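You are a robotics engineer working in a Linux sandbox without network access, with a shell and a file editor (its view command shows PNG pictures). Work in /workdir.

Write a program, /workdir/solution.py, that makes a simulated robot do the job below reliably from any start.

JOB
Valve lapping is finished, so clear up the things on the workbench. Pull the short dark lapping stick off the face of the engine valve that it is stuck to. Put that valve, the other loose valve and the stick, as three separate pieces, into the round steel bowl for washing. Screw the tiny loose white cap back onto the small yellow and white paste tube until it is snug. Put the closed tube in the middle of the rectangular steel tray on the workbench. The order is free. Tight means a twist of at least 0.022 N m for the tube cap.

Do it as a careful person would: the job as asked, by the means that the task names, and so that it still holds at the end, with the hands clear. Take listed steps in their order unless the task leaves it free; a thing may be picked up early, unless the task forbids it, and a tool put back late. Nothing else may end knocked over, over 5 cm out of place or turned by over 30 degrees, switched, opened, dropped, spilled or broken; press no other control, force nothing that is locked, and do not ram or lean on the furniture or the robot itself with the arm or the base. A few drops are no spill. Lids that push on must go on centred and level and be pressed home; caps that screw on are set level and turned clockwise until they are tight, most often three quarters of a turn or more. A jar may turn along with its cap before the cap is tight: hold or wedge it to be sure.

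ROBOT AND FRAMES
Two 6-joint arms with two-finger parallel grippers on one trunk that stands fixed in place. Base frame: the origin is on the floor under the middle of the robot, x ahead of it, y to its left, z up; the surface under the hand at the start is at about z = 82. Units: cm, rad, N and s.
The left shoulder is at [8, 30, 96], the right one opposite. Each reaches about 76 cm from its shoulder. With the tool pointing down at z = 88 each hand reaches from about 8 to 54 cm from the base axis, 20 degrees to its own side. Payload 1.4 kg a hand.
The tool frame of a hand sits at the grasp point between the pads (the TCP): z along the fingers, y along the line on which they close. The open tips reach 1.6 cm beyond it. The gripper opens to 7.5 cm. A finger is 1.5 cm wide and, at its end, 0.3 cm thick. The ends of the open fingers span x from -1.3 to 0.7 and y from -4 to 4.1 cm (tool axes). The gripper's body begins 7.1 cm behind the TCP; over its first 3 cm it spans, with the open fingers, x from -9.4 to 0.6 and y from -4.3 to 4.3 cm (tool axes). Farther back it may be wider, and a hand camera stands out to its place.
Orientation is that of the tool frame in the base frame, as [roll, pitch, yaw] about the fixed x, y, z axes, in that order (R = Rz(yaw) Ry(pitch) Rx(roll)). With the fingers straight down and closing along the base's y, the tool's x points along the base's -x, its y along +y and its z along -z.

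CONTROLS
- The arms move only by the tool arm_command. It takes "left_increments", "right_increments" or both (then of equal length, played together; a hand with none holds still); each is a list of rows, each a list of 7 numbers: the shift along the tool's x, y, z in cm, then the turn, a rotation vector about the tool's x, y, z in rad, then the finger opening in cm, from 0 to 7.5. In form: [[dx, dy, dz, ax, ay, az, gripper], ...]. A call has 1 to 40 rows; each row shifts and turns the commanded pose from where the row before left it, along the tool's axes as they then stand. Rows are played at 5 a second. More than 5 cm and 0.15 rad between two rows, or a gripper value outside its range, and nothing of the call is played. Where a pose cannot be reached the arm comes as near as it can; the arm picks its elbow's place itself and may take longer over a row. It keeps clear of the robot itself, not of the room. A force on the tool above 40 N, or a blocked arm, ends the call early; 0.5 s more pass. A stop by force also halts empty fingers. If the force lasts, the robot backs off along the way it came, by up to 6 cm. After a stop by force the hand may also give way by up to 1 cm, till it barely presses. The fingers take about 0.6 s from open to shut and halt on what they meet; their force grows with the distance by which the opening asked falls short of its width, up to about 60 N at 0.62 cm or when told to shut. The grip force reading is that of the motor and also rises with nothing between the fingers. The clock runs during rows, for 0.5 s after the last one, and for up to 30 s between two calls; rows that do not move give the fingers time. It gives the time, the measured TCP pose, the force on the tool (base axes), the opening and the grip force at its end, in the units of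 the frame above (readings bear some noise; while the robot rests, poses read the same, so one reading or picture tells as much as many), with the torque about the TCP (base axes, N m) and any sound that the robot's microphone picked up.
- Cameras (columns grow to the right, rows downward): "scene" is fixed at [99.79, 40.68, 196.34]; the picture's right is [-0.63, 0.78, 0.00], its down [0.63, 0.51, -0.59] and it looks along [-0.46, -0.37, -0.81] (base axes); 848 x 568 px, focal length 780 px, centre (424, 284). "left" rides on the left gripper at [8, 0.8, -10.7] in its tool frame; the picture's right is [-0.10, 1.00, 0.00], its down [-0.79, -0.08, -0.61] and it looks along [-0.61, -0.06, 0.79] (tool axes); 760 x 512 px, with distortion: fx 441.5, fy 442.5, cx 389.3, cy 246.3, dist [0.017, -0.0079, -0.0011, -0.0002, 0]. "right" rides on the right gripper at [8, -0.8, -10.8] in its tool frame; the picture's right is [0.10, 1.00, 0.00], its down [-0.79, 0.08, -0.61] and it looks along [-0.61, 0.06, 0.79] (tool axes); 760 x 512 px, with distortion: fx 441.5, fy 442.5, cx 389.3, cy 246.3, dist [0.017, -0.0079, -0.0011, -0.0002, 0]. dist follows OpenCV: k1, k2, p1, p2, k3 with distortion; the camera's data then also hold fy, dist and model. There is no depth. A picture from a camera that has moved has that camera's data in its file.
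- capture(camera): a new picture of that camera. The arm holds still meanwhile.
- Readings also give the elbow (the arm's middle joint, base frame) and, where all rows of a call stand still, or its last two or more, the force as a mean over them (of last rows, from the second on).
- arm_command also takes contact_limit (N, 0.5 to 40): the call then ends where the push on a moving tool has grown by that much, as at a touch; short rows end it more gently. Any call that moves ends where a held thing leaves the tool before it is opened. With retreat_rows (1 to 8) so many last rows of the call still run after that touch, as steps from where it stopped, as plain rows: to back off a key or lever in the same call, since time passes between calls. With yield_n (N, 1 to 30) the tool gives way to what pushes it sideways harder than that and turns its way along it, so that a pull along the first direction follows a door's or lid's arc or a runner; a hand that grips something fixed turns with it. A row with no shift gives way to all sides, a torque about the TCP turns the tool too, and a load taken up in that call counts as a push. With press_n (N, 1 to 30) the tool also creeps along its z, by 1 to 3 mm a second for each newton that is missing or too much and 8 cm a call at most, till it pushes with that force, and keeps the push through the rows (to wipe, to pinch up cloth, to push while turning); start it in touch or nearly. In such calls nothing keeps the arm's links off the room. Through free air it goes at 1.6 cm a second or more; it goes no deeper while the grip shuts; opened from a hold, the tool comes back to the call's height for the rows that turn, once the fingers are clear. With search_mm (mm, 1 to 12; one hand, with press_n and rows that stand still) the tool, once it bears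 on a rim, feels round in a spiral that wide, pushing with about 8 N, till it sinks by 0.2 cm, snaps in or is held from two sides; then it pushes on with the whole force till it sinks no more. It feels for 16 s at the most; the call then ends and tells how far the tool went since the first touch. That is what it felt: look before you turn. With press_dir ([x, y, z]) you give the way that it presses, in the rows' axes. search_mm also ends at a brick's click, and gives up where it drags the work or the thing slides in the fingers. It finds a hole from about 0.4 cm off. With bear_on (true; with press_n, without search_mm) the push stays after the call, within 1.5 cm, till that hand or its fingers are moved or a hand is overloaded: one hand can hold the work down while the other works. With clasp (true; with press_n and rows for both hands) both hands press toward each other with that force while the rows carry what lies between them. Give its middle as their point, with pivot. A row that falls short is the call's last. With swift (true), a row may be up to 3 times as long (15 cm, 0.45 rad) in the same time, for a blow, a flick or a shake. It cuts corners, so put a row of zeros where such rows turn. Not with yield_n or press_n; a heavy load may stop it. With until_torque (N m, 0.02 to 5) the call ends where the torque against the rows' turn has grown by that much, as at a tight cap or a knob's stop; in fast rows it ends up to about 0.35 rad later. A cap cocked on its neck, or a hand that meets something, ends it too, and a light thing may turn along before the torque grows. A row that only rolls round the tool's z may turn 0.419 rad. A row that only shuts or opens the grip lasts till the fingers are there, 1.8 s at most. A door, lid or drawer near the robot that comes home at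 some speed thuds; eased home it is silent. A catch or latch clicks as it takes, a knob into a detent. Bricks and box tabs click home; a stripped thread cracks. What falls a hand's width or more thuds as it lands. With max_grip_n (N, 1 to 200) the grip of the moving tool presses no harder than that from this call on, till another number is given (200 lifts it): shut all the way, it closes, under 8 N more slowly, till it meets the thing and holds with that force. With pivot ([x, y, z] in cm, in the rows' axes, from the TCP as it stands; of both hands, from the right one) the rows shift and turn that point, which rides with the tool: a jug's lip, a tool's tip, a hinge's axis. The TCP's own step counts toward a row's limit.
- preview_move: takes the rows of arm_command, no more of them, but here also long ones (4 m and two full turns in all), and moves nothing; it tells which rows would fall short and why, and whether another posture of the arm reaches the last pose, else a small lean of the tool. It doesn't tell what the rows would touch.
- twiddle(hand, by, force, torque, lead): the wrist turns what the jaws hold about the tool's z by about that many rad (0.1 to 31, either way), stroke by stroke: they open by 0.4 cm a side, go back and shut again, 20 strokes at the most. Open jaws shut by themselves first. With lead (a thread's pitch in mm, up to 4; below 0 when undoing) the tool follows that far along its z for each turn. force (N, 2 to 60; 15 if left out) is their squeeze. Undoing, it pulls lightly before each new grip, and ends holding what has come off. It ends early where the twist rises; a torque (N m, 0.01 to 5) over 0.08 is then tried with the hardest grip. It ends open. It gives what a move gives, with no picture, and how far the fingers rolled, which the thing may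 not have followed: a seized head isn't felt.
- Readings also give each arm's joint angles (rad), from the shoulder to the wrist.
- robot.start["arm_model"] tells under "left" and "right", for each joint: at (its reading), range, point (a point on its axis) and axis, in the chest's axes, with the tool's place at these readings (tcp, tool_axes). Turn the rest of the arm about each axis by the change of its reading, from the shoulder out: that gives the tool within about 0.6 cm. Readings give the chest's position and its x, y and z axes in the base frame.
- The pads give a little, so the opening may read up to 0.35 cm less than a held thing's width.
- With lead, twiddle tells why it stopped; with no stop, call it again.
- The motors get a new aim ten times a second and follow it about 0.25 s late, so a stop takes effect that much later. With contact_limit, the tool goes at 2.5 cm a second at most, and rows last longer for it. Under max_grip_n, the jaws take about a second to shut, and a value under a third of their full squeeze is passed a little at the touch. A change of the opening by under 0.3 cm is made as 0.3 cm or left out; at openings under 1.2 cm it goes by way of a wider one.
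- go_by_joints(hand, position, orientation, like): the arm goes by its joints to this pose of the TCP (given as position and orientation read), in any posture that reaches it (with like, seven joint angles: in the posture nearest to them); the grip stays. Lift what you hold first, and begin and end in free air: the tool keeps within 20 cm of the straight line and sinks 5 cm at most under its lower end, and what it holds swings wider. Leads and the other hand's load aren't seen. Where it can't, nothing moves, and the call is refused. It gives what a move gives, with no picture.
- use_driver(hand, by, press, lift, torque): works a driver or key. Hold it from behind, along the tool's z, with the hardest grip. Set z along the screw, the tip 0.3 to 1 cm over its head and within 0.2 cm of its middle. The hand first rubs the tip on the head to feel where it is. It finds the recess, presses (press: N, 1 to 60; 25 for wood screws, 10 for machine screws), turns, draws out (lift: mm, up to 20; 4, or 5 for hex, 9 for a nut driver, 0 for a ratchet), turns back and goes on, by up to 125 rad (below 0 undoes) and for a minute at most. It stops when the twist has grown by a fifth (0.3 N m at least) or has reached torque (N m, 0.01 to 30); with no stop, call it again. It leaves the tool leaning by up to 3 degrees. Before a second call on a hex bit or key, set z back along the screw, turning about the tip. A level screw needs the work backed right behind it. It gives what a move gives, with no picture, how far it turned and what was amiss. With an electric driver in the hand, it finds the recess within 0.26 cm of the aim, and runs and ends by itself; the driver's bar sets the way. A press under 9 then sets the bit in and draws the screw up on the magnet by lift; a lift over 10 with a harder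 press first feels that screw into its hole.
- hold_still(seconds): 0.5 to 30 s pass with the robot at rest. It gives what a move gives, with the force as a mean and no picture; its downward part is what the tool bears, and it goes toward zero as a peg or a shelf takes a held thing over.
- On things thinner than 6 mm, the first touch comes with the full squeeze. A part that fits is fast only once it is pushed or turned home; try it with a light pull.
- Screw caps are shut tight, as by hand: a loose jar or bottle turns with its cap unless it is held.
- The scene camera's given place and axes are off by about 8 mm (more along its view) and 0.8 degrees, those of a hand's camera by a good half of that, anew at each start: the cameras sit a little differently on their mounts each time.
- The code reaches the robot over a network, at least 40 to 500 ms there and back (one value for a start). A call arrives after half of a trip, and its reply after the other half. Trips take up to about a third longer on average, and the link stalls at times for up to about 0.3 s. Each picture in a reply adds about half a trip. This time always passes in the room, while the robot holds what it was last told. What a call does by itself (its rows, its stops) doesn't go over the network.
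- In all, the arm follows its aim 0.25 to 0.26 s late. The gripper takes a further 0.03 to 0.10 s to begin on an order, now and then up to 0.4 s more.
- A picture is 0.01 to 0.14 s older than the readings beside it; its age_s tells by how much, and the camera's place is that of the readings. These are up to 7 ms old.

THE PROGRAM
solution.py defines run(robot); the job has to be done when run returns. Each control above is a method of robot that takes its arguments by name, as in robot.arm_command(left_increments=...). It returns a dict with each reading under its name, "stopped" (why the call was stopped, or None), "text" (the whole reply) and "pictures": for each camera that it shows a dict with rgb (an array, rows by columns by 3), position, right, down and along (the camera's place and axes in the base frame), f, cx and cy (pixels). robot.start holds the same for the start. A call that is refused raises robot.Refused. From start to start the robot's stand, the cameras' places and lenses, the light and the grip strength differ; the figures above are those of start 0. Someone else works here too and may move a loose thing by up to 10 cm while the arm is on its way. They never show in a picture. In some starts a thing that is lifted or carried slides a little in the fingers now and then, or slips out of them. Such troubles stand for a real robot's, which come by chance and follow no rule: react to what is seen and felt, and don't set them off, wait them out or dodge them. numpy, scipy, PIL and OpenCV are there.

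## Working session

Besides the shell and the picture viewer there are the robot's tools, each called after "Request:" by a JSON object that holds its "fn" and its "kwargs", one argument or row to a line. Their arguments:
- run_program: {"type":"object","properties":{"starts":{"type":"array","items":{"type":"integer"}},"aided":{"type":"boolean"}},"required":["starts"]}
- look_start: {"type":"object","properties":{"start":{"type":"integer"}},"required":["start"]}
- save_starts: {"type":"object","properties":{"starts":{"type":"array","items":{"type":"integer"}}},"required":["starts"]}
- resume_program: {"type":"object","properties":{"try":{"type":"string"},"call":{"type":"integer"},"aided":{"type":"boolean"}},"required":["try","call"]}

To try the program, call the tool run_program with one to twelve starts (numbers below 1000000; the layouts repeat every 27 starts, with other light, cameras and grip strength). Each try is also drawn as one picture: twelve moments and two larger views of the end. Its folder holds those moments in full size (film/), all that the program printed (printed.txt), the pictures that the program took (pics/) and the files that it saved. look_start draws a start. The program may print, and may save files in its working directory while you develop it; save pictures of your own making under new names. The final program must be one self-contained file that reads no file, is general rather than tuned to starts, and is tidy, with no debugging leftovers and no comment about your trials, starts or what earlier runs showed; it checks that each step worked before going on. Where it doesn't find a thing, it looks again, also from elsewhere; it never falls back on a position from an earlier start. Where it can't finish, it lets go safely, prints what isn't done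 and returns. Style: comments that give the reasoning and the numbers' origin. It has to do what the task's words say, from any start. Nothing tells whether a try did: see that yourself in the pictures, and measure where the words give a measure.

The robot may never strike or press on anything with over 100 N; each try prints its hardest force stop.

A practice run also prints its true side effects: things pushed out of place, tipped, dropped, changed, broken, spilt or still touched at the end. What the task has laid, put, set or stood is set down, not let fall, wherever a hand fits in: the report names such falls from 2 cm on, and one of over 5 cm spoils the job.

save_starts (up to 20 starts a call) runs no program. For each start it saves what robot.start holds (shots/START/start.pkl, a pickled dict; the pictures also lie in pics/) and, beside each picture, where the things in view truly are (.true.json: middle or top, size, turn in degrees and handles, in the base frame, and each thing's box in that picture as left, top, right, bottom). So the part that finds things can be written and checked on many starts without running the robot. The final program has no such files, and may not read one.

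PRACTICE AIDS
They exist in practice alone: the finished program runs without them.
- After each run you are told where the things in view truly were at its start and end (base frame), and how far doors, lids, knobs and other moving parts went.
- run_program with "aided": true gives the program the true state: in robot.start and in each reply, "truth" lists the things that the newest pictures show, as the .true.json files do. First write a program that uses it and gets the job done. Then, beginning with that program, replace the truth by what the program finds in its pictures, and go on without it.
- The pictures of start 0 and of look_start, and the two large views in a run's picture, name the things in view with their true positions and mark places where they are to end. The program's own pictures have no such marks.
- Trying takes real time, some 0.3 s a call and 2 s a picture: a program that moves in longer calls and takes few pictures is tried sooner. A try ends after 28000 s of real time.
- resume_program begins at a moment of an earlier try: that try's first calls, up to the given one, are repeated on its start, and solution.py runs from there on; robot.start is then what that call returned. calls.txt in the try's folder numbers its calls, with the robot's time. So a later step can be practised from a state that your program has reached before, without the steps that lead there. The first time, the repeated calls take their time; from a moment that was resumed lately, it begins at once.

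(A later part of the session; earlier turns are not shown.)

```bash
cd /workdir; cat src/a_core.py
```

```text
import itertools

import cv2
import numpy as np
from scipy.optimize import least_squares
from scipy.spatial.transform import Rotation

BENCH = 82.0  # given height of the bench top; the calibration makes it exact by definition
UP = np.array([0.0, 0.0, 1.0])


# ---------------------------------------------------------------- geometry (cm, rad)

def rot(vector):
    return cv2.Rodrigues(np.asarray(vector, float))[0]


def turn_of(R):
    return Rotation.from_matrix(R[:3, :3]).as_rotvec()


def pose(place=(0, 0, 0), R=np.eye(3)):
    T = np.eye(4)
    T[:3, :3], T[:3, 3] = R, place
    return T


def step(x):
    """The pose reached by the shift x[:3] and the turn x[3:]."""
    return pose(x[:3], rot(x[3:6]))


def inv(T):
    return pose(-T[:3, :3].T @ T[:3, 3], T[:3, :3].T)


def apply(T, points):
    return np.asarray(points, float) @ T[:3, :3].T + T[:3, 3]


def unit(v):
    return v / np.linalg.norm(v, axis=-1, keepdims=True)


def axes(*columns):
    """The rotation nearest to three rounded axes."""
    return Rotation.from_matrix(np.array(columns).T).as_matrix()


def read_tool(reply, side):
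    return pose(reply[side + "_position"],
                Rotation.from_euler("xyz", reply[side + "_orientation"]).as_matrix())


def read_camera(picture):
    return pose(picture["position"], axes(picture["right"], picture["down"], picture["along"]))


# ---------------------------------------------------------------- the arms' kinematics

JOINTS = [0, 1, 3, 4, 5, 6]  # the third of the seven listed joints has no range


class Kinematics:
    """One arm's model, and what has to be added to its readings to get the true poses."""

    # Spread expected of: joint zeros, shift and tilt of the arm's foot, shift and turn of
    # the camera against where the fingers' outline puts it.
    SPREAD = np.repeat([0.04, 0.04, 0.5, 0.015, 0.25, 0.01], 3)

    def __init__(self, start, side):
        model = start["arm_model"][side]
        chest = pose(start["chest position"], axes(*start["chest axes"]))
        self.side = side
        self.mirror = 1 if side == "left" else -1
        self.at = np.array(model["at"])[JOINTS]
        self.low, self.high = np.array(model["range"])[JOINTS].T
        self.points = apply(chest, np.array(model["point"])[JOINTS])
        self.axes = unit(np.array(model["axis"])[JOINTS]) @ chest[:3, :3].T
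        self.tool_at = chest @ pose(model["tcp"], axes(*model["tool_axes"]))
        self.given_mount = inv(read_tool(start, side)) @ read_camera(start["pictures"][side])
        self.mount = self.given_mount  # the camera as seen from the fingers
        self.errors = np.zeros(18)

    def forward(self, q, with_jacobian=False):
        T, points, directions = np.eye(4), [], []
        for point, axis, angle in zip(self.points, self.axes, q - self.at):
            points.append(apply(T, point))
            directions.append(T[:3, :3] @ axis)
            R = rot(axis * angle)
            T = T @ pose(point - R @ point, R)
        T = T @ self.tool_at
        if not with_jacobian:
            return T
        return T, np.c_[np.cross(directions, T[:3, 3] - np.array(points)), directions].T

    def inverse(self, goal, q, margin=0.0):
        """Joint angles near q at which the tool reads `goal`, or None."""
        weight = np.repeat([1.0, 15.0], 3)  # a radian counts as the hand's length
        for _ in range(30):
            T, jacobian = self.forward(q, True)
            miss = np.r_[goal[:3, 3] - T[:3, 3], turn_of(goal @ inv(T))] * weight
            if np.linalg.norm(miss) < 0.005:
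                return q
            jacobian = jacobian * weight[:, None]
            change = np.linalg.solve(jacobian.T @ jacobian + 0.3 * np.eye(6), jacobian.T @ miss)
            change *= min(1.0, 0.5 / np.abs(change).max())
            q = np.clip(q + change, self.low + margin, self.high - margin)
        return None

    def correction(self, q, errors):
        """(before, after) such that the true camera is before @ read tool @ after."""
        foot = pose(self.points[0])
        before = (foot @ step(errors[6:12]) @ inv(foot)
                  @ self.forward(q + errors[:6]) @ inv(self.forward(q)))
        return before, self.mount @ step(errors[12:])

    def true_tool(self, q, read=None):
        before, after = self.correction(q, self.errors)
        return before @ (self.forward(q) if read is None else read) @ after @ inv(self.mount)

    def true_inverse(self, goal, q, margin=0.0):
        """Joint readings at which the fingers truly are at `goal`, or None."""
        foot = pose(self.points[0])
        aim = (foot @ inv(step(self.errors[6:12])) @ inv(foot) @ goal
               @ self.mount @ inv(step(self.errors[12:])) @ inv(self.mount))
        q = self.inverse(aim, q + self.errors[:6], margin)
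        return None if q is None else q - self.errors[:6]


# ---------------------------------------------------------------- pictures

# Corners of a finger, measured in hand pictures: (x, y beyond its pad, z) in the tool frame.
FINGER_FRONT = np.array([[0.587, -0.039, 1.552], [0.613, 0.213, 1.656], [0.594, 0.321, 1.359],
                         [0.587, 0.695, -0.757], [0.597, 0.827, -1.272], [0.602, 2.168, -4.533]])
FINGER_BACK = np.array([[-0.673, -0.025, 1.516], [-3.629, 0.073, -2.087]])
FINGER_PLATE = np.array([[0.606, -3.1, -6.243], [0.588, -1.137, -6.23]])  # on one finger only


def on_finger(corners, opening, sign):
    return (np.asarray(corners) + [0, opening / 2, 0]) * [1, sign, 1]


def sample(image, uv):
    """The image's values at the pixels uv (any shape; remap wants rows under 32768 long)."""
    count = uv[..., 0].size
    rows = np.zeros((count // 1024 + 1, 1024, 2), np.float32)
    rows.reshape(-1, 2)[:count] = uv.reshape(-1, 2)
    values = cv2.remap(image, rows, None, cv2.INTER_LINEAR, borderMode=cv2.BORDER_REPLICATE)
    return values.reshape(-1, *image.shape[2:])[:count].reshape(uv.shape[:-1] + image.shape[2:])


def in_parts(function, rows, count):
    """function(rows), worked out a few rows at a time to spare memory."""
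    return np.concatenate([function(rows[start:start + count]) for start in range(0, len(rows), count)])


def blur(image, sigma):
    return cv2.GaussianBlur(image, (0, 0), sigma)


class View:
    """A hand picture with the pose that it was taken from."""

    def __init__(self, picture, arm, q, opening):
        self.arm, self.opening = arm, opening
        self.read = read_camera(picture) @ inv(arm.given_mount)
        exact = arm.inverse(self.read, q)  # the picture's pose is newer than the last readings
        self.q = q if exact is None else exact
        self.focal = np.array([picture["f"], picture.get("fy", picture["f"])])
        self.centre = np.array([picture["cx"], picture["cy"]])
        self.dist = np.array(picture.get("dist", np.zeros(5)), float)
        self.size = np.array(picture["rgb"].shape[1::-1])
        # Logarithms turn exposure, colour cast and shade into offsets. Red over blue tells
        # wood from all that is grey; green over blue tells the tube's yellow.
        log = np.log(blur(picture["rgb"].astype(np.float32), 0.8) + 10)
        warmth, green = (blur(log[..., k] - log[..., 2], 0.8) for k in (0, 1))
        self.layers = np.dstack([warmth, log.mean(axis=2), green, np.zeros_like(green)])
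        self.edges = edge_map(self.layers[..., :2] * np.float32([2, 1]))
        self.locate()

    def locate(self):
        """Take over the arm's present calibration. The last layer marks what the hand leaves free."""
        self.tool = self.arm.true_tool(self.q, self.read)
        self.camera = self.tool @ self.arm.mount
        self.layers[2:-2, 2:-2, 3] = self.unblocked()[2:-2, 2:-2]

    def project(self, points, camera=None):
        X = apply(inv(self.camera if camera is None else camera), points)
        x, y = np.moveaxis(X[..., :2] / np.maximum(X[..., 2:], 0.1), -1, 0)
        k1, k2, p1, p2, _ = self.dist
        r2 = np.minimum(x * x + y * y, 3.0)
        radial = 1 + k1 * r2 + k2 * r2 * r2
        return np.stack([x * radial + 2 * p1 * x * y + p2 * (r2 + 2 * x * x),
                         y * radial + 2 * p2 * x * y + p1 * (r2 + 2 * y * y)],
                        axis=-1) * self.focal + self.centre

    def within(self, uv, border=2):
        return ((uv > border) & (uv < self.size - 1 - border)).all(axis=-1)

    def sharpness(self, points):
        """How much this view's word on the points is worth: more from near and from above."""
        way = self.camera[:3, 3] - points
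        return np.maximum(way[..., 2], 0) ** 2 / (way ** 2).sum(axis=-1) ** 2 * 400

    def unblocked(self):
        """1 where the picture shows something other than its own hand."""
        free = np.ones(self.size[::-1], np.uint8)
        root = [[0.6, 2.3, -6.3], [0.6, 0, -6.3]]
        faces = [np.r_[FINGER_FRONT, root], np.r_[FINGER_FRONT[:1], FINGER_BACK, root[1:]],
                 [root[1], FINGER_BACK[1], [-8, 0, -6.3]]]
        shapes = [on_finger(face, self.opening, sign) for face in faces for sign in (1, -1)]
        shapes.append([[0.7, -5, -6.1], [0.7, 5, -6.1], [0.7, 5, -11], [0.7, -5, -11]])
        for shape in shapes:
            cv2.fillPoly(free, [self.project(shape, self.arm.mount).round().astype(np.int32)], 0)
        return cv2.erode(free, np.ones((5, 5), np.uint8))


def edge_map(layers):
    """Each pixel's gradient as a tensor (xx, xy, yy), with strong edges toned down."""
    gx, gy = (cv2.Sobel(layers, -1, *order) / 8 for order in ((1, 0), (0, 1)))
    products = np.dstack([(gx * gx).sum(2), (gx * gy).sum(2), (gy * gy).sum(2)])
    return products / (np.sqrt(products[..., :1] + products[..., 2:]) + 0.01)


def edge_strength(edges, uv, n):
    """How strong an edge runs through the pixels uv, across the normals n."""
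    t = sample(edges, uv)
    return np.maximum(t[..., 0] * n[..., 0] ** 2 + 2 * t[..., 1] * n[..., 0] * n[..., 1]
                      + t[..., 2] * n[..., 1] ** 2, 0)


def segment(a, b, count):
    """Outline points along a line, each paired with a point a little further on."""
    t = (np.arange(count)[:, None, None] + np.array([[0.5], [0.6]])) / count
    return np.asarray(a) + np.subtract(b, a) * t


def with_normals(uv):
    """Pixels of an outline's points and the normals there, from its projected point pairs."""
    along = unit(uv[..., 1, :] - uv[..., 0, :] + 1e-9)
    return uv[..., 0, :], along[..., ::-1] * [-1, 1]


def snap_outline(outline, edge_maps, x, spread, reaches):
    """Move the unknowns x until an outline lies on the pictures' edges.

    outline(x) gives the projected point pairs for each edge map; x is expected within
    `spread` of zero. Returns x and, for each map, which points found their edge."""
    for reach in reaches:
        offsets, marks = np.arange(-reach, reach + 0.1, 0.5), []
        for edges, pairs in zip(edge_maps, outline(x)):
            uv, n = with_normals(pairs)
            profile = edge_strength(edges, uv[:, None] + n[:, None] * offsets[:, None], n[:, None])
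            k = np.clip((profile * np.exp(-0.3 * (offsets / reach) ** 2)).argmax(axis=1), 1, len(offsets) - 2)
            a, b, c = (profile[np.arange(len(k)), k + i] for i in (-1, 0, 1))
            shift = offsets[k] + 0.5 * np.clip((a - c) / (2 * np.minimum(a - 2 * b + c, -1e-9)), -1, 1)
            marks.append((uv + n * shift[:, None], n, np.clip(b / 0.04, 0, 1)))

        def misses(x):
            return [((pairs[:, 0] - uv) * n).sum(axis=1) for pairs, (uv, n, _) in zip(outline(x), marks)]

        def cost(x):  # a point that is far off is on some other edge, and counts little
            soft = [np.arctan(m * 3 / reach) * reach / 3 * mark[2] for m, mark in zip(misses(x), marks)]
            return np.concatenate(soft + [0.7 * x / spread])

        x = least_squares(cost, x, x_scale=spread, max_nfev=12).x
    return x, [(np.abs(m) < 1) & (mark[2] > 0.3) for m, mark in zip(misses(x), marks)]


# ---------------------------------------------------------------- calibration

def calibrate_mount(arm, views):
    """Find the camera's true place on the hand from the outline of the open fingers.

    The fingers stand still in the views while the room behind them changes, so their
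    edges are the ones that survive averaging. Returns the share of the outline that fits."""
    edges, view = sum(view.edges for view in views) / len(views), views[0]
    front, back = FINGER_FRONT, FINGER_BACK
    lines = [(front[0], front[1], 4), (front[2], front[3], 12), (front[4], front[5], 12),
             (back[0], back[1], 14), (front[0], back[0], 5)]
    points = np.vstack([on_finger(segment(*line), view.opening, sign) for sign in (1, -1) for line in lines]
                       + [on_finger(segment(*FINGER_PLATE, 10), view.opening, arm.mirror)])
    # The camera may sit a centimetre off: try all shifts first, then fit shift and turn.
    lateral, axial = np.arange(-1.4, 1.41, 0.08), np.arange(-1.8, 1.81, 0.2)
    shifts = np.array(list(itertools.product(lateral, lateral, axial)))
    soft, normals = blur(edges, 2), with_normals(view.project(points, arm.given_mount))[1]

    def strength(shifts):
        uv = view.project(points[:, 0] - (shifts @ arm.given_mount[:3, :3].T)[:, None], arm.given_mount)
        return np.sqrt(edge_strength(soft, uv, normals)).mean(axis=1)

    x = np.r_[shifts[in_parts(strength, shifts, 500).argmax()], 0, 0, 0]
    x, fits = snap_outline(lambda x: [view.project(points, arm.given_mount @ step(x))], [edges],
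                           x, np.repeat([1.0, 0.008], 3), (6, 4, 2, 2))
    arm.mount = arm.given_mount @ step(x)
    return fits[0].mean()


def bench_grid(x_range, y_range, pitch, z=BENCH):
    x, y = np.meshgrid(np.arange(*x_range, pitch), np.arange(*y_range, pitch), indexing="ij")
    return np.dstack([x, y, np.full_like(x, z)])


def wood_marks(view):
    """Knots and stains of the bench top in a view: their rays (camera frame) and descriptors."""
    pitch, corner = 0.11, np.array([20, -45])
    grid = bench_grid((corner[0], 72), (corner[1], 45), pitch)
    uv = in_parts(lambda rows: view.project(rows).astype(np.float32), grid, 50)
    near = in_parts(lambda rows: np.linalg.norm(rows - view.camera[:3, 3], axis=2) < 48, grid, 50)
    seen = view.within(uv) & near & (sample(view.unblocked(), uv) > 0)
    warmth = sample(blur(view.layers[..., 0], 2), uv)
    wood = (seen & (warmth > np.percentile(warmth[seen], 70) - 0.2)).astype(np.uint8)
    wood = cv2.erode(cv2.morphologyEx(wood, cv2.MORPH_CLOSE, np.ones((5, 5))), np.ones((5, 5))) * seen
    wood, light = wood.astype(np.float32), sample(view.layers[..., 1], uv)
    grain = (light - blur(light * wood, 9) / (blur(wood, 9) + 1e-4)) * wood
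    grain = (128 + 127 * np.tanh(blur(grain, 0.7) / 0.12)).astype(np.uint8)
    sift = cv2.SIFT_create(1200, contrastThreshold=0.02, edgeThreshold=8)
    found = sift.detect(grain, cv2.erode(wood, np.ones((7, 7))).astype(np.uint8))
    upright = {k.pt: cv2.KeyPoint(*k.pt, k.size, 0, k.response, k.octave) for k in found}
    found, descriptors = sift.compute(grain, list(upright.values()))
    places = np.array([[*(corner + pitch * (np.array(k.pt[::-1]) - 0.25)), BENCH] for k in found])
    return apply(inv(view.camera), places.reshape(-1, 3)), descriptors


def hit_bench(cameras, rays):
    """Where rays (camera frame) meet the bench top: x, y and the distance from the camera."""
    directions = np.einsum("...ij,...j->...i", cameras[..., :3, :3], unit(rays))
    reach = (BENCH - cameras[..., 2:3, 3]) / directions[..., 2:]
    return np.concatenate([cameras[..., :2, 3] + directions[..., :2] * reach, reach], axis=-1)


def calibrate_arms(arms, views):
    """Fit both arms' errors so that marks seen in two views meet on the bench top.

    Returns how many pairs of marks agree to a pixel."""
    marks = [wood_marks(view) for view in views]
    places = [hit_bench(view.camera, rays)[:, :2] for view, (rays, _) in zip(views, marks)]
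    pairs = []
    for i, j in itertools.combinations(range(len(views)), 2):
        if min(len(places[i]), len(places[j])) < 10:
            continue
        near = np.linalg.norm(places[i][:, None] - places[j], axis=2) < 9  # 2 x 6 degrees at 40 cm
        ranked = cv2.BFMatcher().knnMatch(marks[i][1], marks[j][1], 2, mask=near.astype(np.uint8))
        match = np.array([(m[0].queryIdx, m[0].trainIdx) for m in ranked
                          if len(m) == 2 and m[0].distance < 0.75 * m[1].distance])
        if len(match) < 10:
            continue
        _, agree = cv2.estimateAffine2D(places[i][match[:, 0]], places[j][match[:, 1]],
                                        ransacReprojThreshold=0.4)
        if agree is not None and agree.sum() >= 8:
            pairs += [(i, j, marks[i][0][a], marks[j][0][b]) for a, b in match[agree.ravel() > 0][:60]]
    if len(pairs) < 50:
        return 0
    first, second, rays1, rays2 = map(np.array, zip(*pairs))
    # Unknowns: 18 errors an arm, and for each view the joints' play of about 0.8 mm and 0.15 degrees.
    spread = np.r_[np.tile(Kinematics.SPREAD, 2), np.tile(np.repeat([0.08, 0.0026], 3), len(views))]
    own = [np.r_[18 * arms.index(view.arm) + np.arange(18), 36 + 6 * i + np.arange(6)]
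           for i, view in enumerate(views)]

    def camera(view, x):
        before, after = view.arm.correction(view.q, x[:18])
        return before @ view.read @ step(x[18:]) @ after

    def apart(one, two):  # as an angle, in half pixels: a gap in cm would reward a shrunken room
        return (one - two)[..., :2] / (0.0012 * np.hypot(one[..., 2:], two[..., 2:]))

    x = np.r_[arms[0].errors, arms[1].errors, np.zeros(6 * len(views))]
    for tolerance in (30, 15, 8, 4, 2, 1.5, 1.5):  # Gauss-Newton, ever less patient with outliers
        nudges = np.r_[np.zeros((1, 24)), 1e-5 * np.eye(24)]
        cameras = np.array([[camera(view, x[k] + n) for n in nudges] for view, k in zip(views, own)])
        one, two = hit_bench(cameras[first], rays1[:, None]), hit_bench(cameras[second], rays2[:, None])
        gap, jacobian = apart(one[:, 0], two[:, 0]), np.zeros((len(pairs), 2, len(x)))
        for index, nudged in ((first, apart(one[:, 1:], two[:, :1])), (second, apart(one[:, :1], two[:, 1:]))):
            jacobian[np.arange(len(pairs))[:, None], :, np.array(own)[index]] += (nudged - gap[:, None]) / 1e-5
        weight = np.repeat(1 / (1 + (gap ** 2).sum(axis=1) / tolerance ** 2), 2)
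        A = jacobian.reshape(-1, len(x))
        x = x - np.linalg.solve(A.T @ (A * weight[:, None]) + np.diag(spread ** -2.0),
                                A.T @ (gap.ravel() * weight) + x / spread ** 2)
    arms[0].errors, arms[1].errors = x[:18], x[18:36]
    for view in views:
        view.locate()
    return int((np.linalg.norm(gap, axis=1) < 2).sum())
```

```bash
cd /workdir; cat src/b_things.py
```

```text
from a_core import *  # BUILD: drop


# ---------------------------------------------------------------- the things

# How a part stands out from the wood beside it: the fall in (warmth, light, green) from
# outside to inside that counts as a full match. Each is about half the usual fall.
GREY, DARK, WHITE, YELLOW = np.array([[6.0, 0, 0], [4.0, 1.8, 0], [3.5, -0.8, 0], [0, 0, -2.5]])


def loop(count):
    """Angles round a circle, each paired with one a little further on."""
    return (np.arange(count)[:, None] + [0, 0.1]) * 2 * np.pi / count


class Rod:
    """A thing made of oval sections along its x axis.

    sections: rows of (x, half width), or of (x, half width, half height, height of the middle)
    rings: the x at which an edge runs round it
    paint: rows of (from x, to x, how it stands out); the first serves to anchor the search
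    rest: (height of its origin, rise of its axis in rad) as it lies on a level top"""

    headings = np.radians(np.arange(0, 360, 4))

    def __init__(self, name, sections, rings, paint, rest):
        self.name, self.rings = name, rings
        self.sections = np.array([s if len(s) == 4 else (*s, s[1], 0) for s in sections], float)
        self.ends = self.sections[[0, -1], 0]
        self.rest = pose([0, 0, rest[0]], rot([0, -rest[1], 0]))
        counts = [int((b - a) / 0.7) + 2 for a, b, _ in paint]
        x = np.concatenate([np.linspace(a, b, n) for (a, b, _), n in zip(paint, counts)])
        self.looks = np.repeat([look for _, _, look in paint], counts, axis=0)
        self.weights = np.repeat(np.power(counts, -0.5), counts)
        wide, _, z = self.section(x)
        widest = self.section(x + [[-0.4], [0], [0.4]])[0].max(axis=0)  # a slanted view shifts the parts
        self.inside, self.outside = (
            np.stack(np.broadcast_arrays(x[:, None], y, z[:, None]), axis=-1)
            for y in (np.outer(wide, [-0.6, 0, 0.6]), np.outer(1.2 * widest + 0.3, [-1, 1])))
        if paint[0][2] is GREY:  # a steel end must also stop where it should
            tip = np.argmax(np.abs(x[:counts[0]]))
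            self.outside[tip, 0] = [x[tip] + np.sign(x[tip]) * 0.9, 0, z[tip]]
        self.anchor = np.array([np.mean(paint[0][:2]), 0, 0])
        self.middle = np.array([self.ends.mean(), 0, self.section(self.ends.mean())[2]])
        self.hull = np.vstack([self.ring(x, 12)[:, 0] for x in self.sections[:, 0]])

    def section(self, x):
        return [np.interp(x, self.sections[:, 0], column) for column in self.sections.T[1:]]

    def ring(self, x, count):
        wide, high, z = self.section(x)
        angle = loop(count)
        return np.stack([x + 0 * angle, wide * np.cos(angle), z + high * np.sin(angle)], axis=-1)

    def outline(self, eye):
        """Point pairs on the edges that an eye at this place would see if nothing hid them."""
        x = np.arange(self.ends[0] + 0.1, self.ends[1] - 0.05, 0.16)[:, None] + [0, 0.02]
        wide, high, z = self.section(x)
        ey, ez = -(eye[2] - z), eye[1]  # across the line of sight
        size = np.hypot(wide * ey, high * ez) + 1e-9
        sides = [np.stack([x, k * wide ** 2 * ey / size, z + k * high ** 2 * ez / size], axis=-1) for k in (1, -1)]
        return np.vstack(sides + [self.ring(x, int(8 + 32 * self.section(x)[0])) for x in self.rings])

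    def beyond_rim(self, points):
        """About how far points are from the thing as seen from above, when it lies."""
        x = points[..., 0]
        return np.maximum(np.abs(points[..., 1]) - self.section(x)[0], np.maximum(self.ends[0] - x, x - self.ends[1]))

    def gap(self, points):
        """About how far points are from the thing; below zero inside."""
        x, y, z = np.moveaxis(points, -1, 0)
        wide, high, middle = self.section(x)
        radial = np.hypot(y, z - middle) * (1 - 1 / (np.hypot(y / wide, (z - middle) / high) + 1e-9))
        return np.maximum(np.where(np.hypot(y, z - middle) < 0.01, -high, radial),
                          np.maximum(self.ends[0] - x, x - self.ends[1]))


class Cap(Rod):
    """The cap stands on its mouth, so it is a white spot whichever way it is turned."""

    headings = np.zeros(1)

    def __init__(self):
        super().__init__("cap", [(0, 0.72), (0.835, 0.71)], [0, 0.835], [(0, 0.835, WHITE)], (0, np.pi / 2))
        spokes = self.ring(0, 12)[:, 0].reshape(2, 6, 3).swapaxes(0, 1) / 0.72
        self.inside, self.outside = 0.35 * spokes + [0.5, 0, 0], 1.3 * spokes + [0.4, 0, 0]
        self.looks, self.weights = np.tile(WHITE, (6, 1)), np.ones(6)

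    def beyond_rim(self, points):
        return np.linalg.norm(points - [0.4, 0, 0], axis=-1) - 0.75


class Vessel:
    """An open steel vessel whose rim is a rectangle with round corners; its origin is on the bench."""

    rest, anchor, middle = np.eye(4), np.zeros(3), np.zeros(3)
    floor = 0.5  # the height at which things came to rest in it

    def __init__(self, name, half_size, corner, height, lip, wall):
        self.name, self.corner, self.height, self.lip, self.wall = name, corner, height, lip, wall
        self.straight = np.array(half_size) - corner
        self.headings = np.radians(np.arange(0, 180, 5)) if self.straight.any() else np.zeros(1)
        self.inside, self.outside = (self.rim(out, 32)[:, :1] for out in (-0.5, 0.7))
        self.looks, self.weights = np.tile(GREY, (32, 1)), np.ones(32)

    def beyond_rim(self, points):
        over = np.abs(points[..., :2]) - self.straight
        return np.linalg.norm(np.maximum(over, 0), axis=-1) + np.minimum(over.max(axis=-1), 0) - self.corner

    def rim(self, out, count):
        spokes = np.stack([np.cos(loop(count)), np.sin(loop(count)), 0 * loop(count)], axis=-1)
        points = 8 * spokes
        for _ in range(12):
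            points += spokes * (out - self.beyond_rim(points))[..., None]
        return points + self.height * UP

    def outline(self, eye):
        return np.r_[self.rim(0, 70), self.rim(-self.lip, 70) - 0.1 * UP]

    def gap(self, points):
        """About how far points are from the wall, which leans in by `wall` from the lip to the floor."""
        out, below = self.beyond_rim(points), self.height - points[..., 2]
        inward = -out - self.lip - 0.2 - self.wall * np.clip(below / self.height, 0, 1)
        return np.maximum(np.maximum(out, inward), -below)


def valve_sections(head):
    return [(0, head), (0.14, head), (0.34, 0.76 * head), (0.7, 0.4), (1.1, 0.27), (1.5, 0.24), (6.8, 0.24)]


# Sizes in cm, measured in calibrated hand pictures. Valves and stick have their origin on
# the valve's face, the tube at the tip of its nozzle, the cap in its mouth.
VALVE_PAINT = [(2.1, 6.5, GREY), (0.1, 0.5, DARK)]
STICK_SECTIONS = [(-6.68, 0.58), (-5.15, 0.58), (-5.1, 0.4), (-1.35, 0.4), (-1.3, 0.46), (-0.5, 0.66), (-0.01, 0.95)]
STICK_PAINT = [(-6.3, -5.4, GREY), (-4.6, -0.4, DARK)]
TUBE_BODY = [(-6.22, 1.99, 0.03, -0.71), (-5.2, 1.83, 0.22, -0.58), (-3.2, 1.5, 0.55, -0.31),
             (-2.0, 1.28, 0.8, -0.13), (-1.1, 1.07, 0.98, 0), (-0.923, 0.952), (-0.55, 0.36)]
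TUBE_PAINT = [(-4.9, -3.5, YELLOW), (-6.0, -5.7, WHITE), (-2.8, -1.4, WHITE)]

LOOSE_VALVE = Rod("loose valve", valve_sections(1.05), [0, 1.8, 6.8], VALVE_PAINT, (1.05, -0.12))
FREED_VALVE = Rod("freed valve", valve_sections(1.24), [0, 1.8, 6.8], VALVE_PAINT, (1.21, -0.145))
STICK = Rod("stick", STICK_SECTIONS, [-6.68, -5.15, -0.01], STICK_PAINT, (0.9, 0.05))
PAIR = Rod("stick with its valve", STICK_SECTIONS + valve_sections(1.24), [-6.68, -5.15, 0, 1.8, 6.8],
           VALVE_PAINT + STICK_PAINT, (1.22, 0.096))
TUBE = Rod("tube", TUBE_BODY + [(-0.51, 0.326), (0, 0.326)], [-6.22, -5.2, -0.923, 0], TUBE_PAINT, (1.04, 0.05))
CAP = Cap()
BOWL = Vessel("bowl", (7.3, 7.3), 7.3, height=5.85, lip=0.6, wall=1.2)
TRAY = Vessel("tray", (10.0, 6.8), 2.8, height=3.95, lip=0.85, wall=1.2)


# ---------------------------------------------------------------- finding things

WORK_AREA = (26.5, 76), (-44, 44)  # the part of the bench top that the hands reach, and a rim's width more


def lying(shape, x, y, heading):
    """The pose of a thing at rest on the bench, with its anchor over (x, y)."""
    T = pose(R=rot(heading * UP)) @ shape.rest
    return pose([x, y, BENCH] - apply(T, shape.anchor) * [1, 1, 0]) @ T


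def heading_of(T):
    return np.arctan2(T[1, 0], T[0, 0])


def likeness(shape, places, views):
    """For rows of (x, y, heading): how much it looks as if the thing lay there, up to 1.

    A part that no view shows counts as a miss, with half its weight."""
    count = shape.inside.shape[1]
    local = apply(lying(shape, 0, 0, 0), np.concatenate([shape.inside, shape.outside], axis=1))
    x, y, heading = places.T[:, :, None, None]
    flat = (local[..., 0] + 1j * local[..., 1]) * np.exp(1j * heading) + x + 1j * y
    points = np.stack(np.broadcast_arrays(flat.real, flat.imag, local[..., 2]), axis=-1)
    total, seen = np.zeros((2, len(places), len(local)))
    for view in views:
        near = view.within(view.project(points[:, 0, 0]), -120)
        values = sample(view.layers, view.project(points[near]))
        level = np.einsum("pmkc,mc->pmk", values[..., :3], shape.looks)
        inside = (level[..., :count].mean(axis=-1) + level[..., :count].min(axis=-1)) / 2
        weight = (values[..., 3].min(axis=-1) > 0.99) * view.sharpness(points[near, :, 0])
        total[near] += weight * np.tanh(1.3 * np.maximum(level[..., count:].min(axis=-1) - inside, -0.5))
        seen[near] += weight
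    return total / (seen + 1e-9) @ shape.weights / (np.where(seen > 0, 1, 0.5) @ shape.weights)


def spots(shape, views, others):
    """Places on the bench that are greyer (or yellower) than the wood, where the anchor may be."""
    grid = bench_grid(*WORK_AREA, 0.15, apply(lying(shape, 0, 0, 0), shape.inside[0, 0])[2])
    total, seen = np.zeros((2, *grid.shape[:2]), np.float32)
    for view in views:
        values = sample(view.layers, view.project(grid))
        weight = (values[..., 3] > 0.99) * view.sharpness(grid)
        if weight.any():
            fall = np.percentile(values[weight > 0][:, :3], 60, axis=0) - values[..., :3]
            total += weight * np.clip(fall @ shape.looks[0], 0, 1.5)
            seen += weight
    level = blur(total / (seen + 1e-9), 1)
    if isinstance(shape, Vessel):
        return grid[::7, ::7][blur(level, 20)[::7, ::7] > 0.5][:, :2]
    level -= cv2.morphologyEx(level, cv2.MORPH_OPEN, np.ones((27, 27)))  # nothing over 4 cm wide
    for other, T in others.items():
        level[other.beyond_rim(apply(inv(T), grid)) < 0.6] = 0
    peaks = (level > 0.3) & (level >= cv2.dilate(level, np.ones((5, 5))) - 0.03)
    ranked = grid[peaks][np.argsort(-level[peaks]), :2]
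    _, first = np.unique(np.round(ranked / 0.6), axis=0, return_index=True)
    return ranked[np.sort(first)[:400]]


def place_of(shape, T):
    return np.r_[apply(T, shape.anchor)[:2], heading_of(T) * (len(shape.headings) > 1)]


def search(shape, views, others, guess=None):
    """The likeliest resting pose of a thing in the views, and how well it fits, up to 1."""
    found = spots(shape, views, others)
    places = np.dstack(np.broadcast_arrays(found[:, :1], found[:, 1:], shape.headings))
    best = []
    for start in range(0, len(places), 30):
        part = places[start:start + 30]
        scores = likeness(shape, part.reshape(-1, 3), views).reshape(len(part), -1)
        best += zip(scores.max(axis=1), part[np.arange(len(part)), scores.argmax(axis=1)])
    found = [(None, 0.0)] if guess is None else [confirm(shape, guess, views)]
    if not best:
        return found[0]
    places = np.array([place for _, place in sorted(best, key=lambda item: -item[0])[:20]])
    ahead, aside, turn = np.array(list(itertools.product((0, -1, 1, -3, 3), (0, -1, 1), (0, -1, 1)))).T
    for size in (0.5, 0.4, 0.3, 0.2, 0.1):
        shift = size * (ahead + 1j * aside) * np.exp(1j * places[:, 2:])
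        tries = places[:, None] + np.dstack([shift.real, shift.imag, 0 * shift.real + 0.12 * size * turn * (len(shape.headings) > 1)])
        scores = likeness(shape, tries.reshape(-1, 3), views).reshape(len(places), -1)
        places = tries[np.arange(len(places)), scores.argmax(axis=1)]
    ranked = places[np.argsort(-scores.max(axis=1))]
    while len(ranked) and len(found) < 4:
        found.append(confirm(shape, lying(shape, *ranked[0]), views))
        ranked = ranked[np.linalg.norm((ranked - ranked[0]) * [1, 1, 2], axis=1) > 0.8]
    return max(found, key=lambda item: item[1])


def confirm(shape, T, views):
    """A resting pose near T made exact, and how well colours and edges bear it out, up to 1."""
    def worth(view):
        points = apply(T, shape.inside[:, 0])
        return (sample(view.layers, view.project(points))[:, 3] * view.sharpness(points)).mean()

    views = sorted(views, key=worth, reverse=True)[:3]
    (T,), (on_edges,), _ = fit_outlines([(shape, T)], [on_bench(shape, T)], views)
    place = place_of(shape, T)
    return lying(shape, *place), (likeness(shape, place[None], views)[0] + on_edges) / 2


def in_fingers(points, opening):
    """Which points (tool frame) lie inside a finger or the gripper's body."""
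    x, y, z = np.moveaxis(points, -1, 0)
    y = np.abs(y) - opening / 2
    finger = (z < 1.7) & (x > -0.75 - 0.85 * (1.6 - z)) & (y > -0.1) & (y < np.interp(z, [-4.5, -1, 1.6], [2.3, 0.9, 0.4]))
    return (x < 0.72) & (z > -10) & (finger | ((z < -6) & (x > -9.4) & (y + opening / 2 < 5)))


def visible(points, view, things, hands):
    """Which points no thing and no hand (pose, opening) hides from a view."""
    eye = view.camera[:3, 3]
    way = points[:, None] + unit(eye - points)[:, None] * np.r_[0.05:1:0.05, 1:9:0.12][:, None]
    hidden = np.zeros(way.shape[:2], bool)
    for shape, T in things:
        hidden |= shape.gap(apply(inv(T), way)) < -0.025
    for tool, opening in hands:
        hidden |= in_fingers(apply(inv(tool), way), opening)
    uv = view.project(points)
    return ~hidden.any(axis=1) & view.within(uv)


def edge_score(view, edges, outlines):
    """How well each of many outlines follows clean edges; print, with edges all ways, counts nothing."""
    uv = view.project(outlines)
    length = np.linalg.norm(uv[..., 1, :] - uv[..., 0, :], axis=-1).mean(axis=0)
    uv, n = with_normals(uv)
    across, along = edge_strength(edges, uv, n), edge_strength(edges, uv, n[..., ::-1] * [-1, 1])
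    return (across - along) / (across + along + 0.02) * view.within(uv) @ length / length.sum()


def scout(pairs, frame, spread, view, edges):
    """The pixels at which an outline fits best, sought widely so that no neighbouring edge
    misleads the exact fit: random poses, drawn ever nearer to the best ones so far."""
    local, chance, best = apply(inv(frame), pairs), np.random.default_rng(0), np.zeros((1, 6))

    def moved(x):
        return apply(frame, local + x[:, None, None, :3] + np.cross(x[:, None, None, 3:], local))

    for scale, softness in ((1.3, 2.5), (0.5, 2), (0.25, 1.5), (0.12, 1)):
        x = best[chance.integers(len(best), size=2000)] + scale * spread * chance.normal(size=(2000, 6))
        soft = blur(edges, softness)
        score = in_parts(lambda x: edge_score(view, soft, moved(x)), x, 200) - 0.005 * ((x / spread) ** 2).sum(axis=1)
        best = x[np.argsort(-score)[:40]]
    return view.project(moved(best[:1])[0, :, 0])


def fit_outlines(things, freedoms, views, holders=None):
    """Move things (shape, pose) onto the edges in the views.

    A freedom is (frame, spread): how far a thing may be shifted along and turned about that
    frame's axes. For held things, `holders` tells which view's hand each belongs to.
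    Returns the poses, the share of each outline that lies on edges, and how far the last
    view's hand is from where the calibration has it, if the first one's is right."""
    held, count = holders is not None, len(things)
    play = 0.3 if held else 0.12  # the calibration is less exact far from the survey's postures
    spread = np.concatenate([s for _, s in freedoms] + [[play] * 3] * (len(views) - 1))

    def shifts(x):
        return np.r_[0, 0, 0, x[6 * count:]].reshape(-1, 3)

    def poses(x):
        return [pose(shifts(x)[holders[i] if held else 0]) @ F @ step(x[6 * i:6 * i + 6]) @ inv(F) @ T
                for i, ((_, T), (F, _)) in enumerate(zip(things, freedoms))]

    def outline(x):
        moved = poses(x)
        return [views[k].project(apply(moved[i], pairs) - shifts(x)[k]) for k, i, pairs in parts]

    def visible_parts(x):
        for k, view in enumerate(views):
            seen = [(shape, pose(-shifts(x)[k]) @ T) for (shape, _), T in zip(things, poses(x))]
            hands = [(pose(shift - shifts(x)[k]) @ v.tool, v.opening) for v, shift in zip(views, shifts(x)) if held]
            for i, (shape, T) in enumerate(seen):
                pairs = shape.outline(apply(inv(T), view.camera[:3, 3]))
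                points = apply(T, pairs[:, 0])
                keep = visible(points, view, seen, hands)
                if not held:
                    keep &= sample(view.layers, view.project(points))[:, 3] > 0.99
                if keep.sum() > 4:
                    yield k, i, pairs[keep]

    x, marks = np.zeros(len(spread)), []
    edges = [view.edges if held else view.edges * view.layers[..., 3:] for view in views]
    parts = list(visible_parts(x))
    for k, i, pairs in parts:
        frame, own = freedoms[i]
        wide = np.hypot(own, np.repeat([play * (k != (holders[i] if held else 0)), 0], 3))
        marks.append(scout(apply(things[i][1], pairs), frame, wide, views[k], edges[k]))
    x = least_squares(lambda x: np.concatenate([(uv[:, 0] - mark).ravel() / 5 for uv, mark in zip(outline(x), marks)]
                                               + [x / spread]), x, x_scale=spread).x
    for reaches in ((4, 3), (3, 2)):  # what is hidden changes as the things move
        parts = list(visible_parts(x))
        if not parts:
            return poses(x), np.zeros(count), np.zeros(3)
        x, fits = snap_outline(outline, [edges[k] for k, _, _ in parts], x, spread, reaches)
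    fits = [np.concatenate([fit for fit, part in zip(fits, parts) if part[1] == i] + [[]]) for i in range(count)]
    return poses(x), np.array([fit.sum() / max(len(fit), 15) for fit in fits]), shifts(x)[-1]


def on_bench(shape, T):
    """The freedom of a thing that lies on the bench. Only a vessel is large enough for its
    size in the picture to show an error in the camera's height."""
    height = 0.25 if isinstance(shape, Vessel) else 0.03
    return pose(T[:3, 3]), np.array([0.5, 0.5, height, 0.003, 0.003, 0.15])


def look_into(vessel, at, view):
    """Wipe all edges from a view but those inside a vessel that are not the vessel's own."""
    def pixels(out, down):
        return [view.project(apply(at, vessel.rim(out, 60)[:, 0] - down * UP)).round().astype(np.int32)]

    inside = cv2.fillPoly(np.zeros(view.size[::-1], np.uint8), pixels(-vessel.lip - 0.35, 0), 1)
    cv2.polylines(inside, pixels(-0.45 - vessel.wall, vessel.height - vessel.floor), True, 0, 9)
    view.edges *= (inside * view.layers[..., 3])[..., None]


def on_floor(shape, vessel, at, view):
    """The likeliest pose of a thing in a vessel, and how well its outline follows edges there.

    Steel does not stand out from steel by its colour, so only edges count. Those of the
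    thing are then wiped from the view, so that it is not found twice."""
    grid = bench_grid((-7, 7), (-7, 7), 0.17, vessel.floor).reshape(-1, 3)
    grid = apply(at, grid[vessel.beyond_rim(grid) < -3.4])  # half a piece's length from the rim
    edges, eye, found = blur(view.edges, 1.5), view.camera[:3, 3] - at[:3, 3], []
    for heading in shape.headings:
        T = pose(R=rot(heading * UP)) @ pose(-shape.middle * [1, 0, 0]) @ shape.rest
        pairs = shape.outline(apply(inv(T), eye))[::3]
        pairs = pairs[shape.gap(pairs[:, 0] + 0.1 * unit(apply(inv(T), eye))) > -0.03]
        scores = edge_score(view, edges, apply(T, pairs) + grid[:, None, None])
        found.append((pose(grid[scores.argmax()]) @ T, scores.max()))
    T, score = max(found, key=lambda item: item[1])
    for a, b in zip(shape.sections[:, 0], shape.sections[1:, 0]):
        corners = view.project(apply(T, np.r_[shape.ring(a, 12), shape.ring(b, 12)][:, 0]))
        corners = cv2.convexHull(corners.round().astype(np.int32))
        cv2.polylines(cv2.fillPoly(view.edges, [corners], 0), [corners], True, 0, 7)
    return T, score
```

```bash
cd /workdir; cat src/c_motion.py
```

```text
from b_things import *  # BUILD: drop


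# ---------------------------------------------------------------- moving the arms

class Setback(Exception):
    """A step went wrong in a way that another try may mend."""


class Link:
    """The robot and its latest readings."""

    def __init__(self, robot):
        self.robot, self.reply = robot, robot.start
        self.sounds = ""  # all that the microphone has picked up

    def command(self, **arguments):
        try:
            self.reply = self.robot.arm_command(**arguments)
        except self.robot.Refused as refusal:
            raise Setback(f"a move was refused ({refusal})") from refusal
        self.sounds += str(self.reply.get("heard", ""))
        return self.reply


def downward(yaw, tilt=0.0, lean=0.0):
    """The fingers pointing down; at yaw 0 they close along y and a tilt points them ahead."""
    return rot(yaw * UP) @ rot([0, -tilt, 0]) @ rot([lean, 0, 0]) @ np.diag([-1.0, 1.0, -1.0])


def raised(T, height):
    return pose(height * UP) @ T


def distance(A, B):
    """How far two tool poses are apart; a turn counts by what it does 8 cm from the pads."""
    return np.hypot(np.linalg.norm((A - B)[:3, 3]), 8 * np.linalg.norm(turn_of(A @ inv(B))))


def way_to(A, B, pace, turn_pace):
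    """Poses in even steps from just after A up to B."""
    turn = turn_of(B @ inv(A))
    count = int(max(distance(A, B) / pace, np.linalg.norm(turn) / turn_pace)) + 1
    return [pose(A[:3, 3] + share * (B - A)[:3, 3], rot(share * turn) @ A[:3, :3])
            for share in np.linspace(0, 1, count + 1)[1:]]


def hand_hull(opening):
    """Points on the outside of a hand: fingers as measured, body as given, camera as a ball."""
    z = np.linspace(1.6, -6.2, 9)
    front = np.c_[0.65 + 0 * z, np.interp(z, [-4.5, -1.3, 1.6], [2.2, 0.85, 0.32]), z]
    back = np.c_[-0.7 - 0.83 * (1.6 - z), 0.32 + 0 * z, z]
    finger = np.r_[front, back, (front + back) / 2, front * [1, 0, 1]]
    body = list(itertools.product(np.linspace(-9.4, 0.7, 8), np.linspace(-4.4, 4.4, 7), [-7.0]))
    rail = list(itertools.product(np.linspace(-9.4, 0.7, 8), (-5.5, 5.5), [-10.0]))
    ball = [9, 0, -12] + 3.2 * unit(np.array([p for p in itertools.product((-1, 0, 1), repeat=3) if any(p)]))
    return np.r_[on_finger(finger, opening, 1), on_finger(finger, opening, -1), body, rail, ball]


def room(points, things):
    """The least distance from a cloud of points (last axis but one) to any of the things."""
    gaps = [shape.gap(apply(inv(T), points)).min(axis=-1) for shape, T in things.items()]
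    return np.min(gaps + [np.full(points.shape[:-2], 99.0)], axis=0)


class Arm(Kinematics):
    """One arm, moved by where its fingers truly are."""

    PARKED = np.array([0, 0, 1.8, 1.25, 1.57, 0])
    # Distances kept from the joints' lower and upper stops, in plans and at the least. The
    # elbow's is large since the hand strays from its command where the arm is nearly straight.
    MARGIN, LEAST_MARGIN = np.array([[0.1, 0.1, 0.6, 0.06, 0.25, 0.08], [0, 0, 0.57, 0.03, 0.15, 0]])
    SLACK = np.array([3.5, 12, 7, 7, 7, 4.5]) * 1e-3  # by how much friction makes each joint trail, measured

    def __init__(self, link, side):
        super().__init__(link.robot.start, side)
        self.link, self.opening = link, 7.5
        self.commanded = read_tool(link.reply, side)  # rows are steps from this pose, so it is kept count of
        self.sag = np.array([0, -4e-3, 0, 0, 0, 0])  # what the joints lack whichever way they move
        self.offset = np.zeros(3)  # what the other hand's camera has shown of this one's place
        # What it holds, that thing's pose in the tool frame, and the width read when it was taken.
        self.load, self.grip, self.load_width = None, None, 0.0

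    @property
    def q(self):
        """The joint angles, made finer by the pose reading."""
        q = np.array(self.link.reply[self.side + "_joint angles"])[JOINTS]
        exact = self.inverse(read_tool(self.link.reply, self.side), q, -0.15)
        return q if exact is None else exact

    @property
    def tool(self):
        return self.true_tool(self.q, read_tool(self.link.reply, self.side))

    @property
    def width(self):
        return self.link.reply[self.side + "_width"]

    def holds(self):
        return self.load is not None and self.width > 0.5 * self.load_width

    def check_hold(self):
        if not self.holds():
            raise Setback(f"the {self.load.name} has slipped out of the {self.side} hand")

    def shift_calibration(self, shift):
        self.offset = self.offset + shift
        self.errors = self.errors + np.r_[np.zeros(6), shift, np.zeros(9)]

    def hull(self, opening=None):
        points = hand_hull(self.width if opening is None else opening)
        return points if self.load is None else np.r_[points, apply(self.grip, self.load.hull)]

    def reach(self, goal, near=None, margin=MARGIN):
        """The joint readings for a tool pose, if it is reached with a margin."""
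        if near is None:
            way = goal[:3, 3] - self.points[0]
            near = np.array([-self.mirror * np.arctan2(way[1], way[0]), 0.6, 1.5, 1.1, 1.57, 0])
        q = self.true_inverse(goal, np.clip(near, self.low + margin, self.high - margin), -0.15)
        return q if q is not None and (np.minimum(q - self.low, self.high - q) > margin).all() else None

    def tipped(self, tool, tilt):
        """The tool turned outward about the TCP, which bends the elbow and eases the wrist."""
        across = unit(np.cross(tool[:3, 3] - self.points[0], UP))
        return pose(tool[:3, 3], rot(tilt * across) @ tool[:3, :3])

    def posture(self, goal, near=None):
        """The joint readings for a tool pose, tipped as little as the joints allow."""
        for tilt in np.arange(0, 0.6, 0.015):
            q = self.reach(self.tipped(goal, tilt), near, self.LEAST_MARGIN)
            if q is not None:
                return q
        raise Setback(f"a pose is out of the {self.side} arm's reach")

    def before(self, grasp):
        """A reachable pose 6 cm short of a grasp, with the fingers pointing at it, or None."""
        hovers = (self.tipped(grasp, tilt) @ pose([0, 0, -6]) for tilt in (0, 0.12, 0.25, 0.4))
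        return next((hover for hover in hovers if self.reach(hover) is not None), None)

    def view(self):
        picture = self.link.robot.capture(camera=self.side)["pictures"][self.side]
        return View(picture, self, self.q, self.width)

    def send(self, aims, **options):
        """Command a list of poses as they would be read, in rows under 5 cm and 0.15 rad."""
        aims = [T for A, B in zip([self.commanded] + aims, aims) for T in way_to(A, B, 4.8, 0.145)]
        for start in range(0, len(aims), 40):
            part = aims[start:start + 40]
            steps = [inv(A) @ B for A, B in zip([self.commanded] + part, part)]
            rows = [[*map(float, T[:3, 3]), *map(float, turn_of(T)), self.opening] for T in steps]
            reply = self.link.command(**{self.side + "_increments": rows}, **options)
            short = any(key.startswith(self.side + " hand out of reach") for key in reply)
            self.commanded = read_tool(reply, self.side) if reply["stopped"] or short else part[-1]
            if reply["stopped"]:
                raise Setback(f"the {self.side} arm stopped ({reply['stopped']})")

    def play(self, path):
        """Go through a list of joint readings, commanding each joint ahead of its friction."""
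        last, lead, aims = self.q, np.zeros(6), []
        for q in path:
            lead = np.clip(lead + 2 * (q - last), -self.SLACK, self.SLACK)
            aims.append(self.forward(q + lead + self.sag))
            last = q
        self.send(aims)

    def follow(self, poses):
        """Go through a list of true tool poses. Returns the joint readings meant for the last."""
        path = [self.q]
        for goal in poses:
            path.append(self.posture(goal, path[-1]))
        self.play(path[1:])
        return path[-1]

    def line(self, goal, pace=1.5):
        return self.follow(way_to(self.tool, goal, pace, 0.09))

    def settle(self, goal, tolerance):
        """Go straight to a pose in free air, to within one tolerance or one for each of the tool's axes.

        Each move ends about a millimetre off by chance, so it is repeated, and only a share
        of each miss is put down to sag."""
        for _ in range(8):
            miss = self.line(goal) - self.q
            self.sag = np.clip(self.sag + 0.25 * miss, -0.03, 0.03)
            if np.linalg.norm((inv(goal) @ self.tool)[:3, 3] / tolerance) < 1:
                break

    def back_off(self, length):
        self.line(self.tool @ pose([0, 0, -length]), 1.0)

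    def swing(self, q, things):
        """Go by the joints, with the shoulder raised on the way as far as the things call for."""
        start, hull = self.q, self.hull()
        shares = np.linspace(0, 1, 41)[:, None]
        for hump in np.arange(0, 0.45, 0.05):
            path = start + (q - start) * shares
            path[:, 1] -= hump * np.minimum(1, 5 * np.minimum(shares, 1 - shares))[:, 0]
            points = np.array([apply(self.true_tool(p), hull) for p in path])
            free = np.minimum(room(points, things), points[..., 2].min(axis=1) - BENCH)
            if (free > np.minimum(2.5, np.minimum(free[0] + 8 * shares, free[-1] + 8 * (1 - shares)))[:, 0] - 0.3).all():
                break
        reads = [self.forward(p) for p in path]
        effort = np.cumsum([0] + [max(np.linalg.norm((A - B)[:3, 3]) / 3, np.linalg.norm(turn_of(A @ inv(B))) / 0.1)
                                  for A, B in zip(reads, reads[1:])]) + 1e-9 * np.arange(41)
        even = np.linspace(0, 1, int(1.3 * effort[-1]) + 3)
        eased = (even - 0.1 * np.sin(2 * np.pi * even) / 1.1) * effort[-1]
        self.play(np.array([np.interp(eased, effort, joint) for joint in path.T]).T[1:])

    def travel(self, goal, things):
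        self.shift_calibration(-self.offset)  # that held only near the present posture
        self.swing(self.posture(goal), things)

    def fingers(self, opening, **options):
        self.opening = float(opening)
        self.send([self.commanded] * 2, **options)

    def let_go(self, opening):
        self.fingers(opening)
        self.load = None
```

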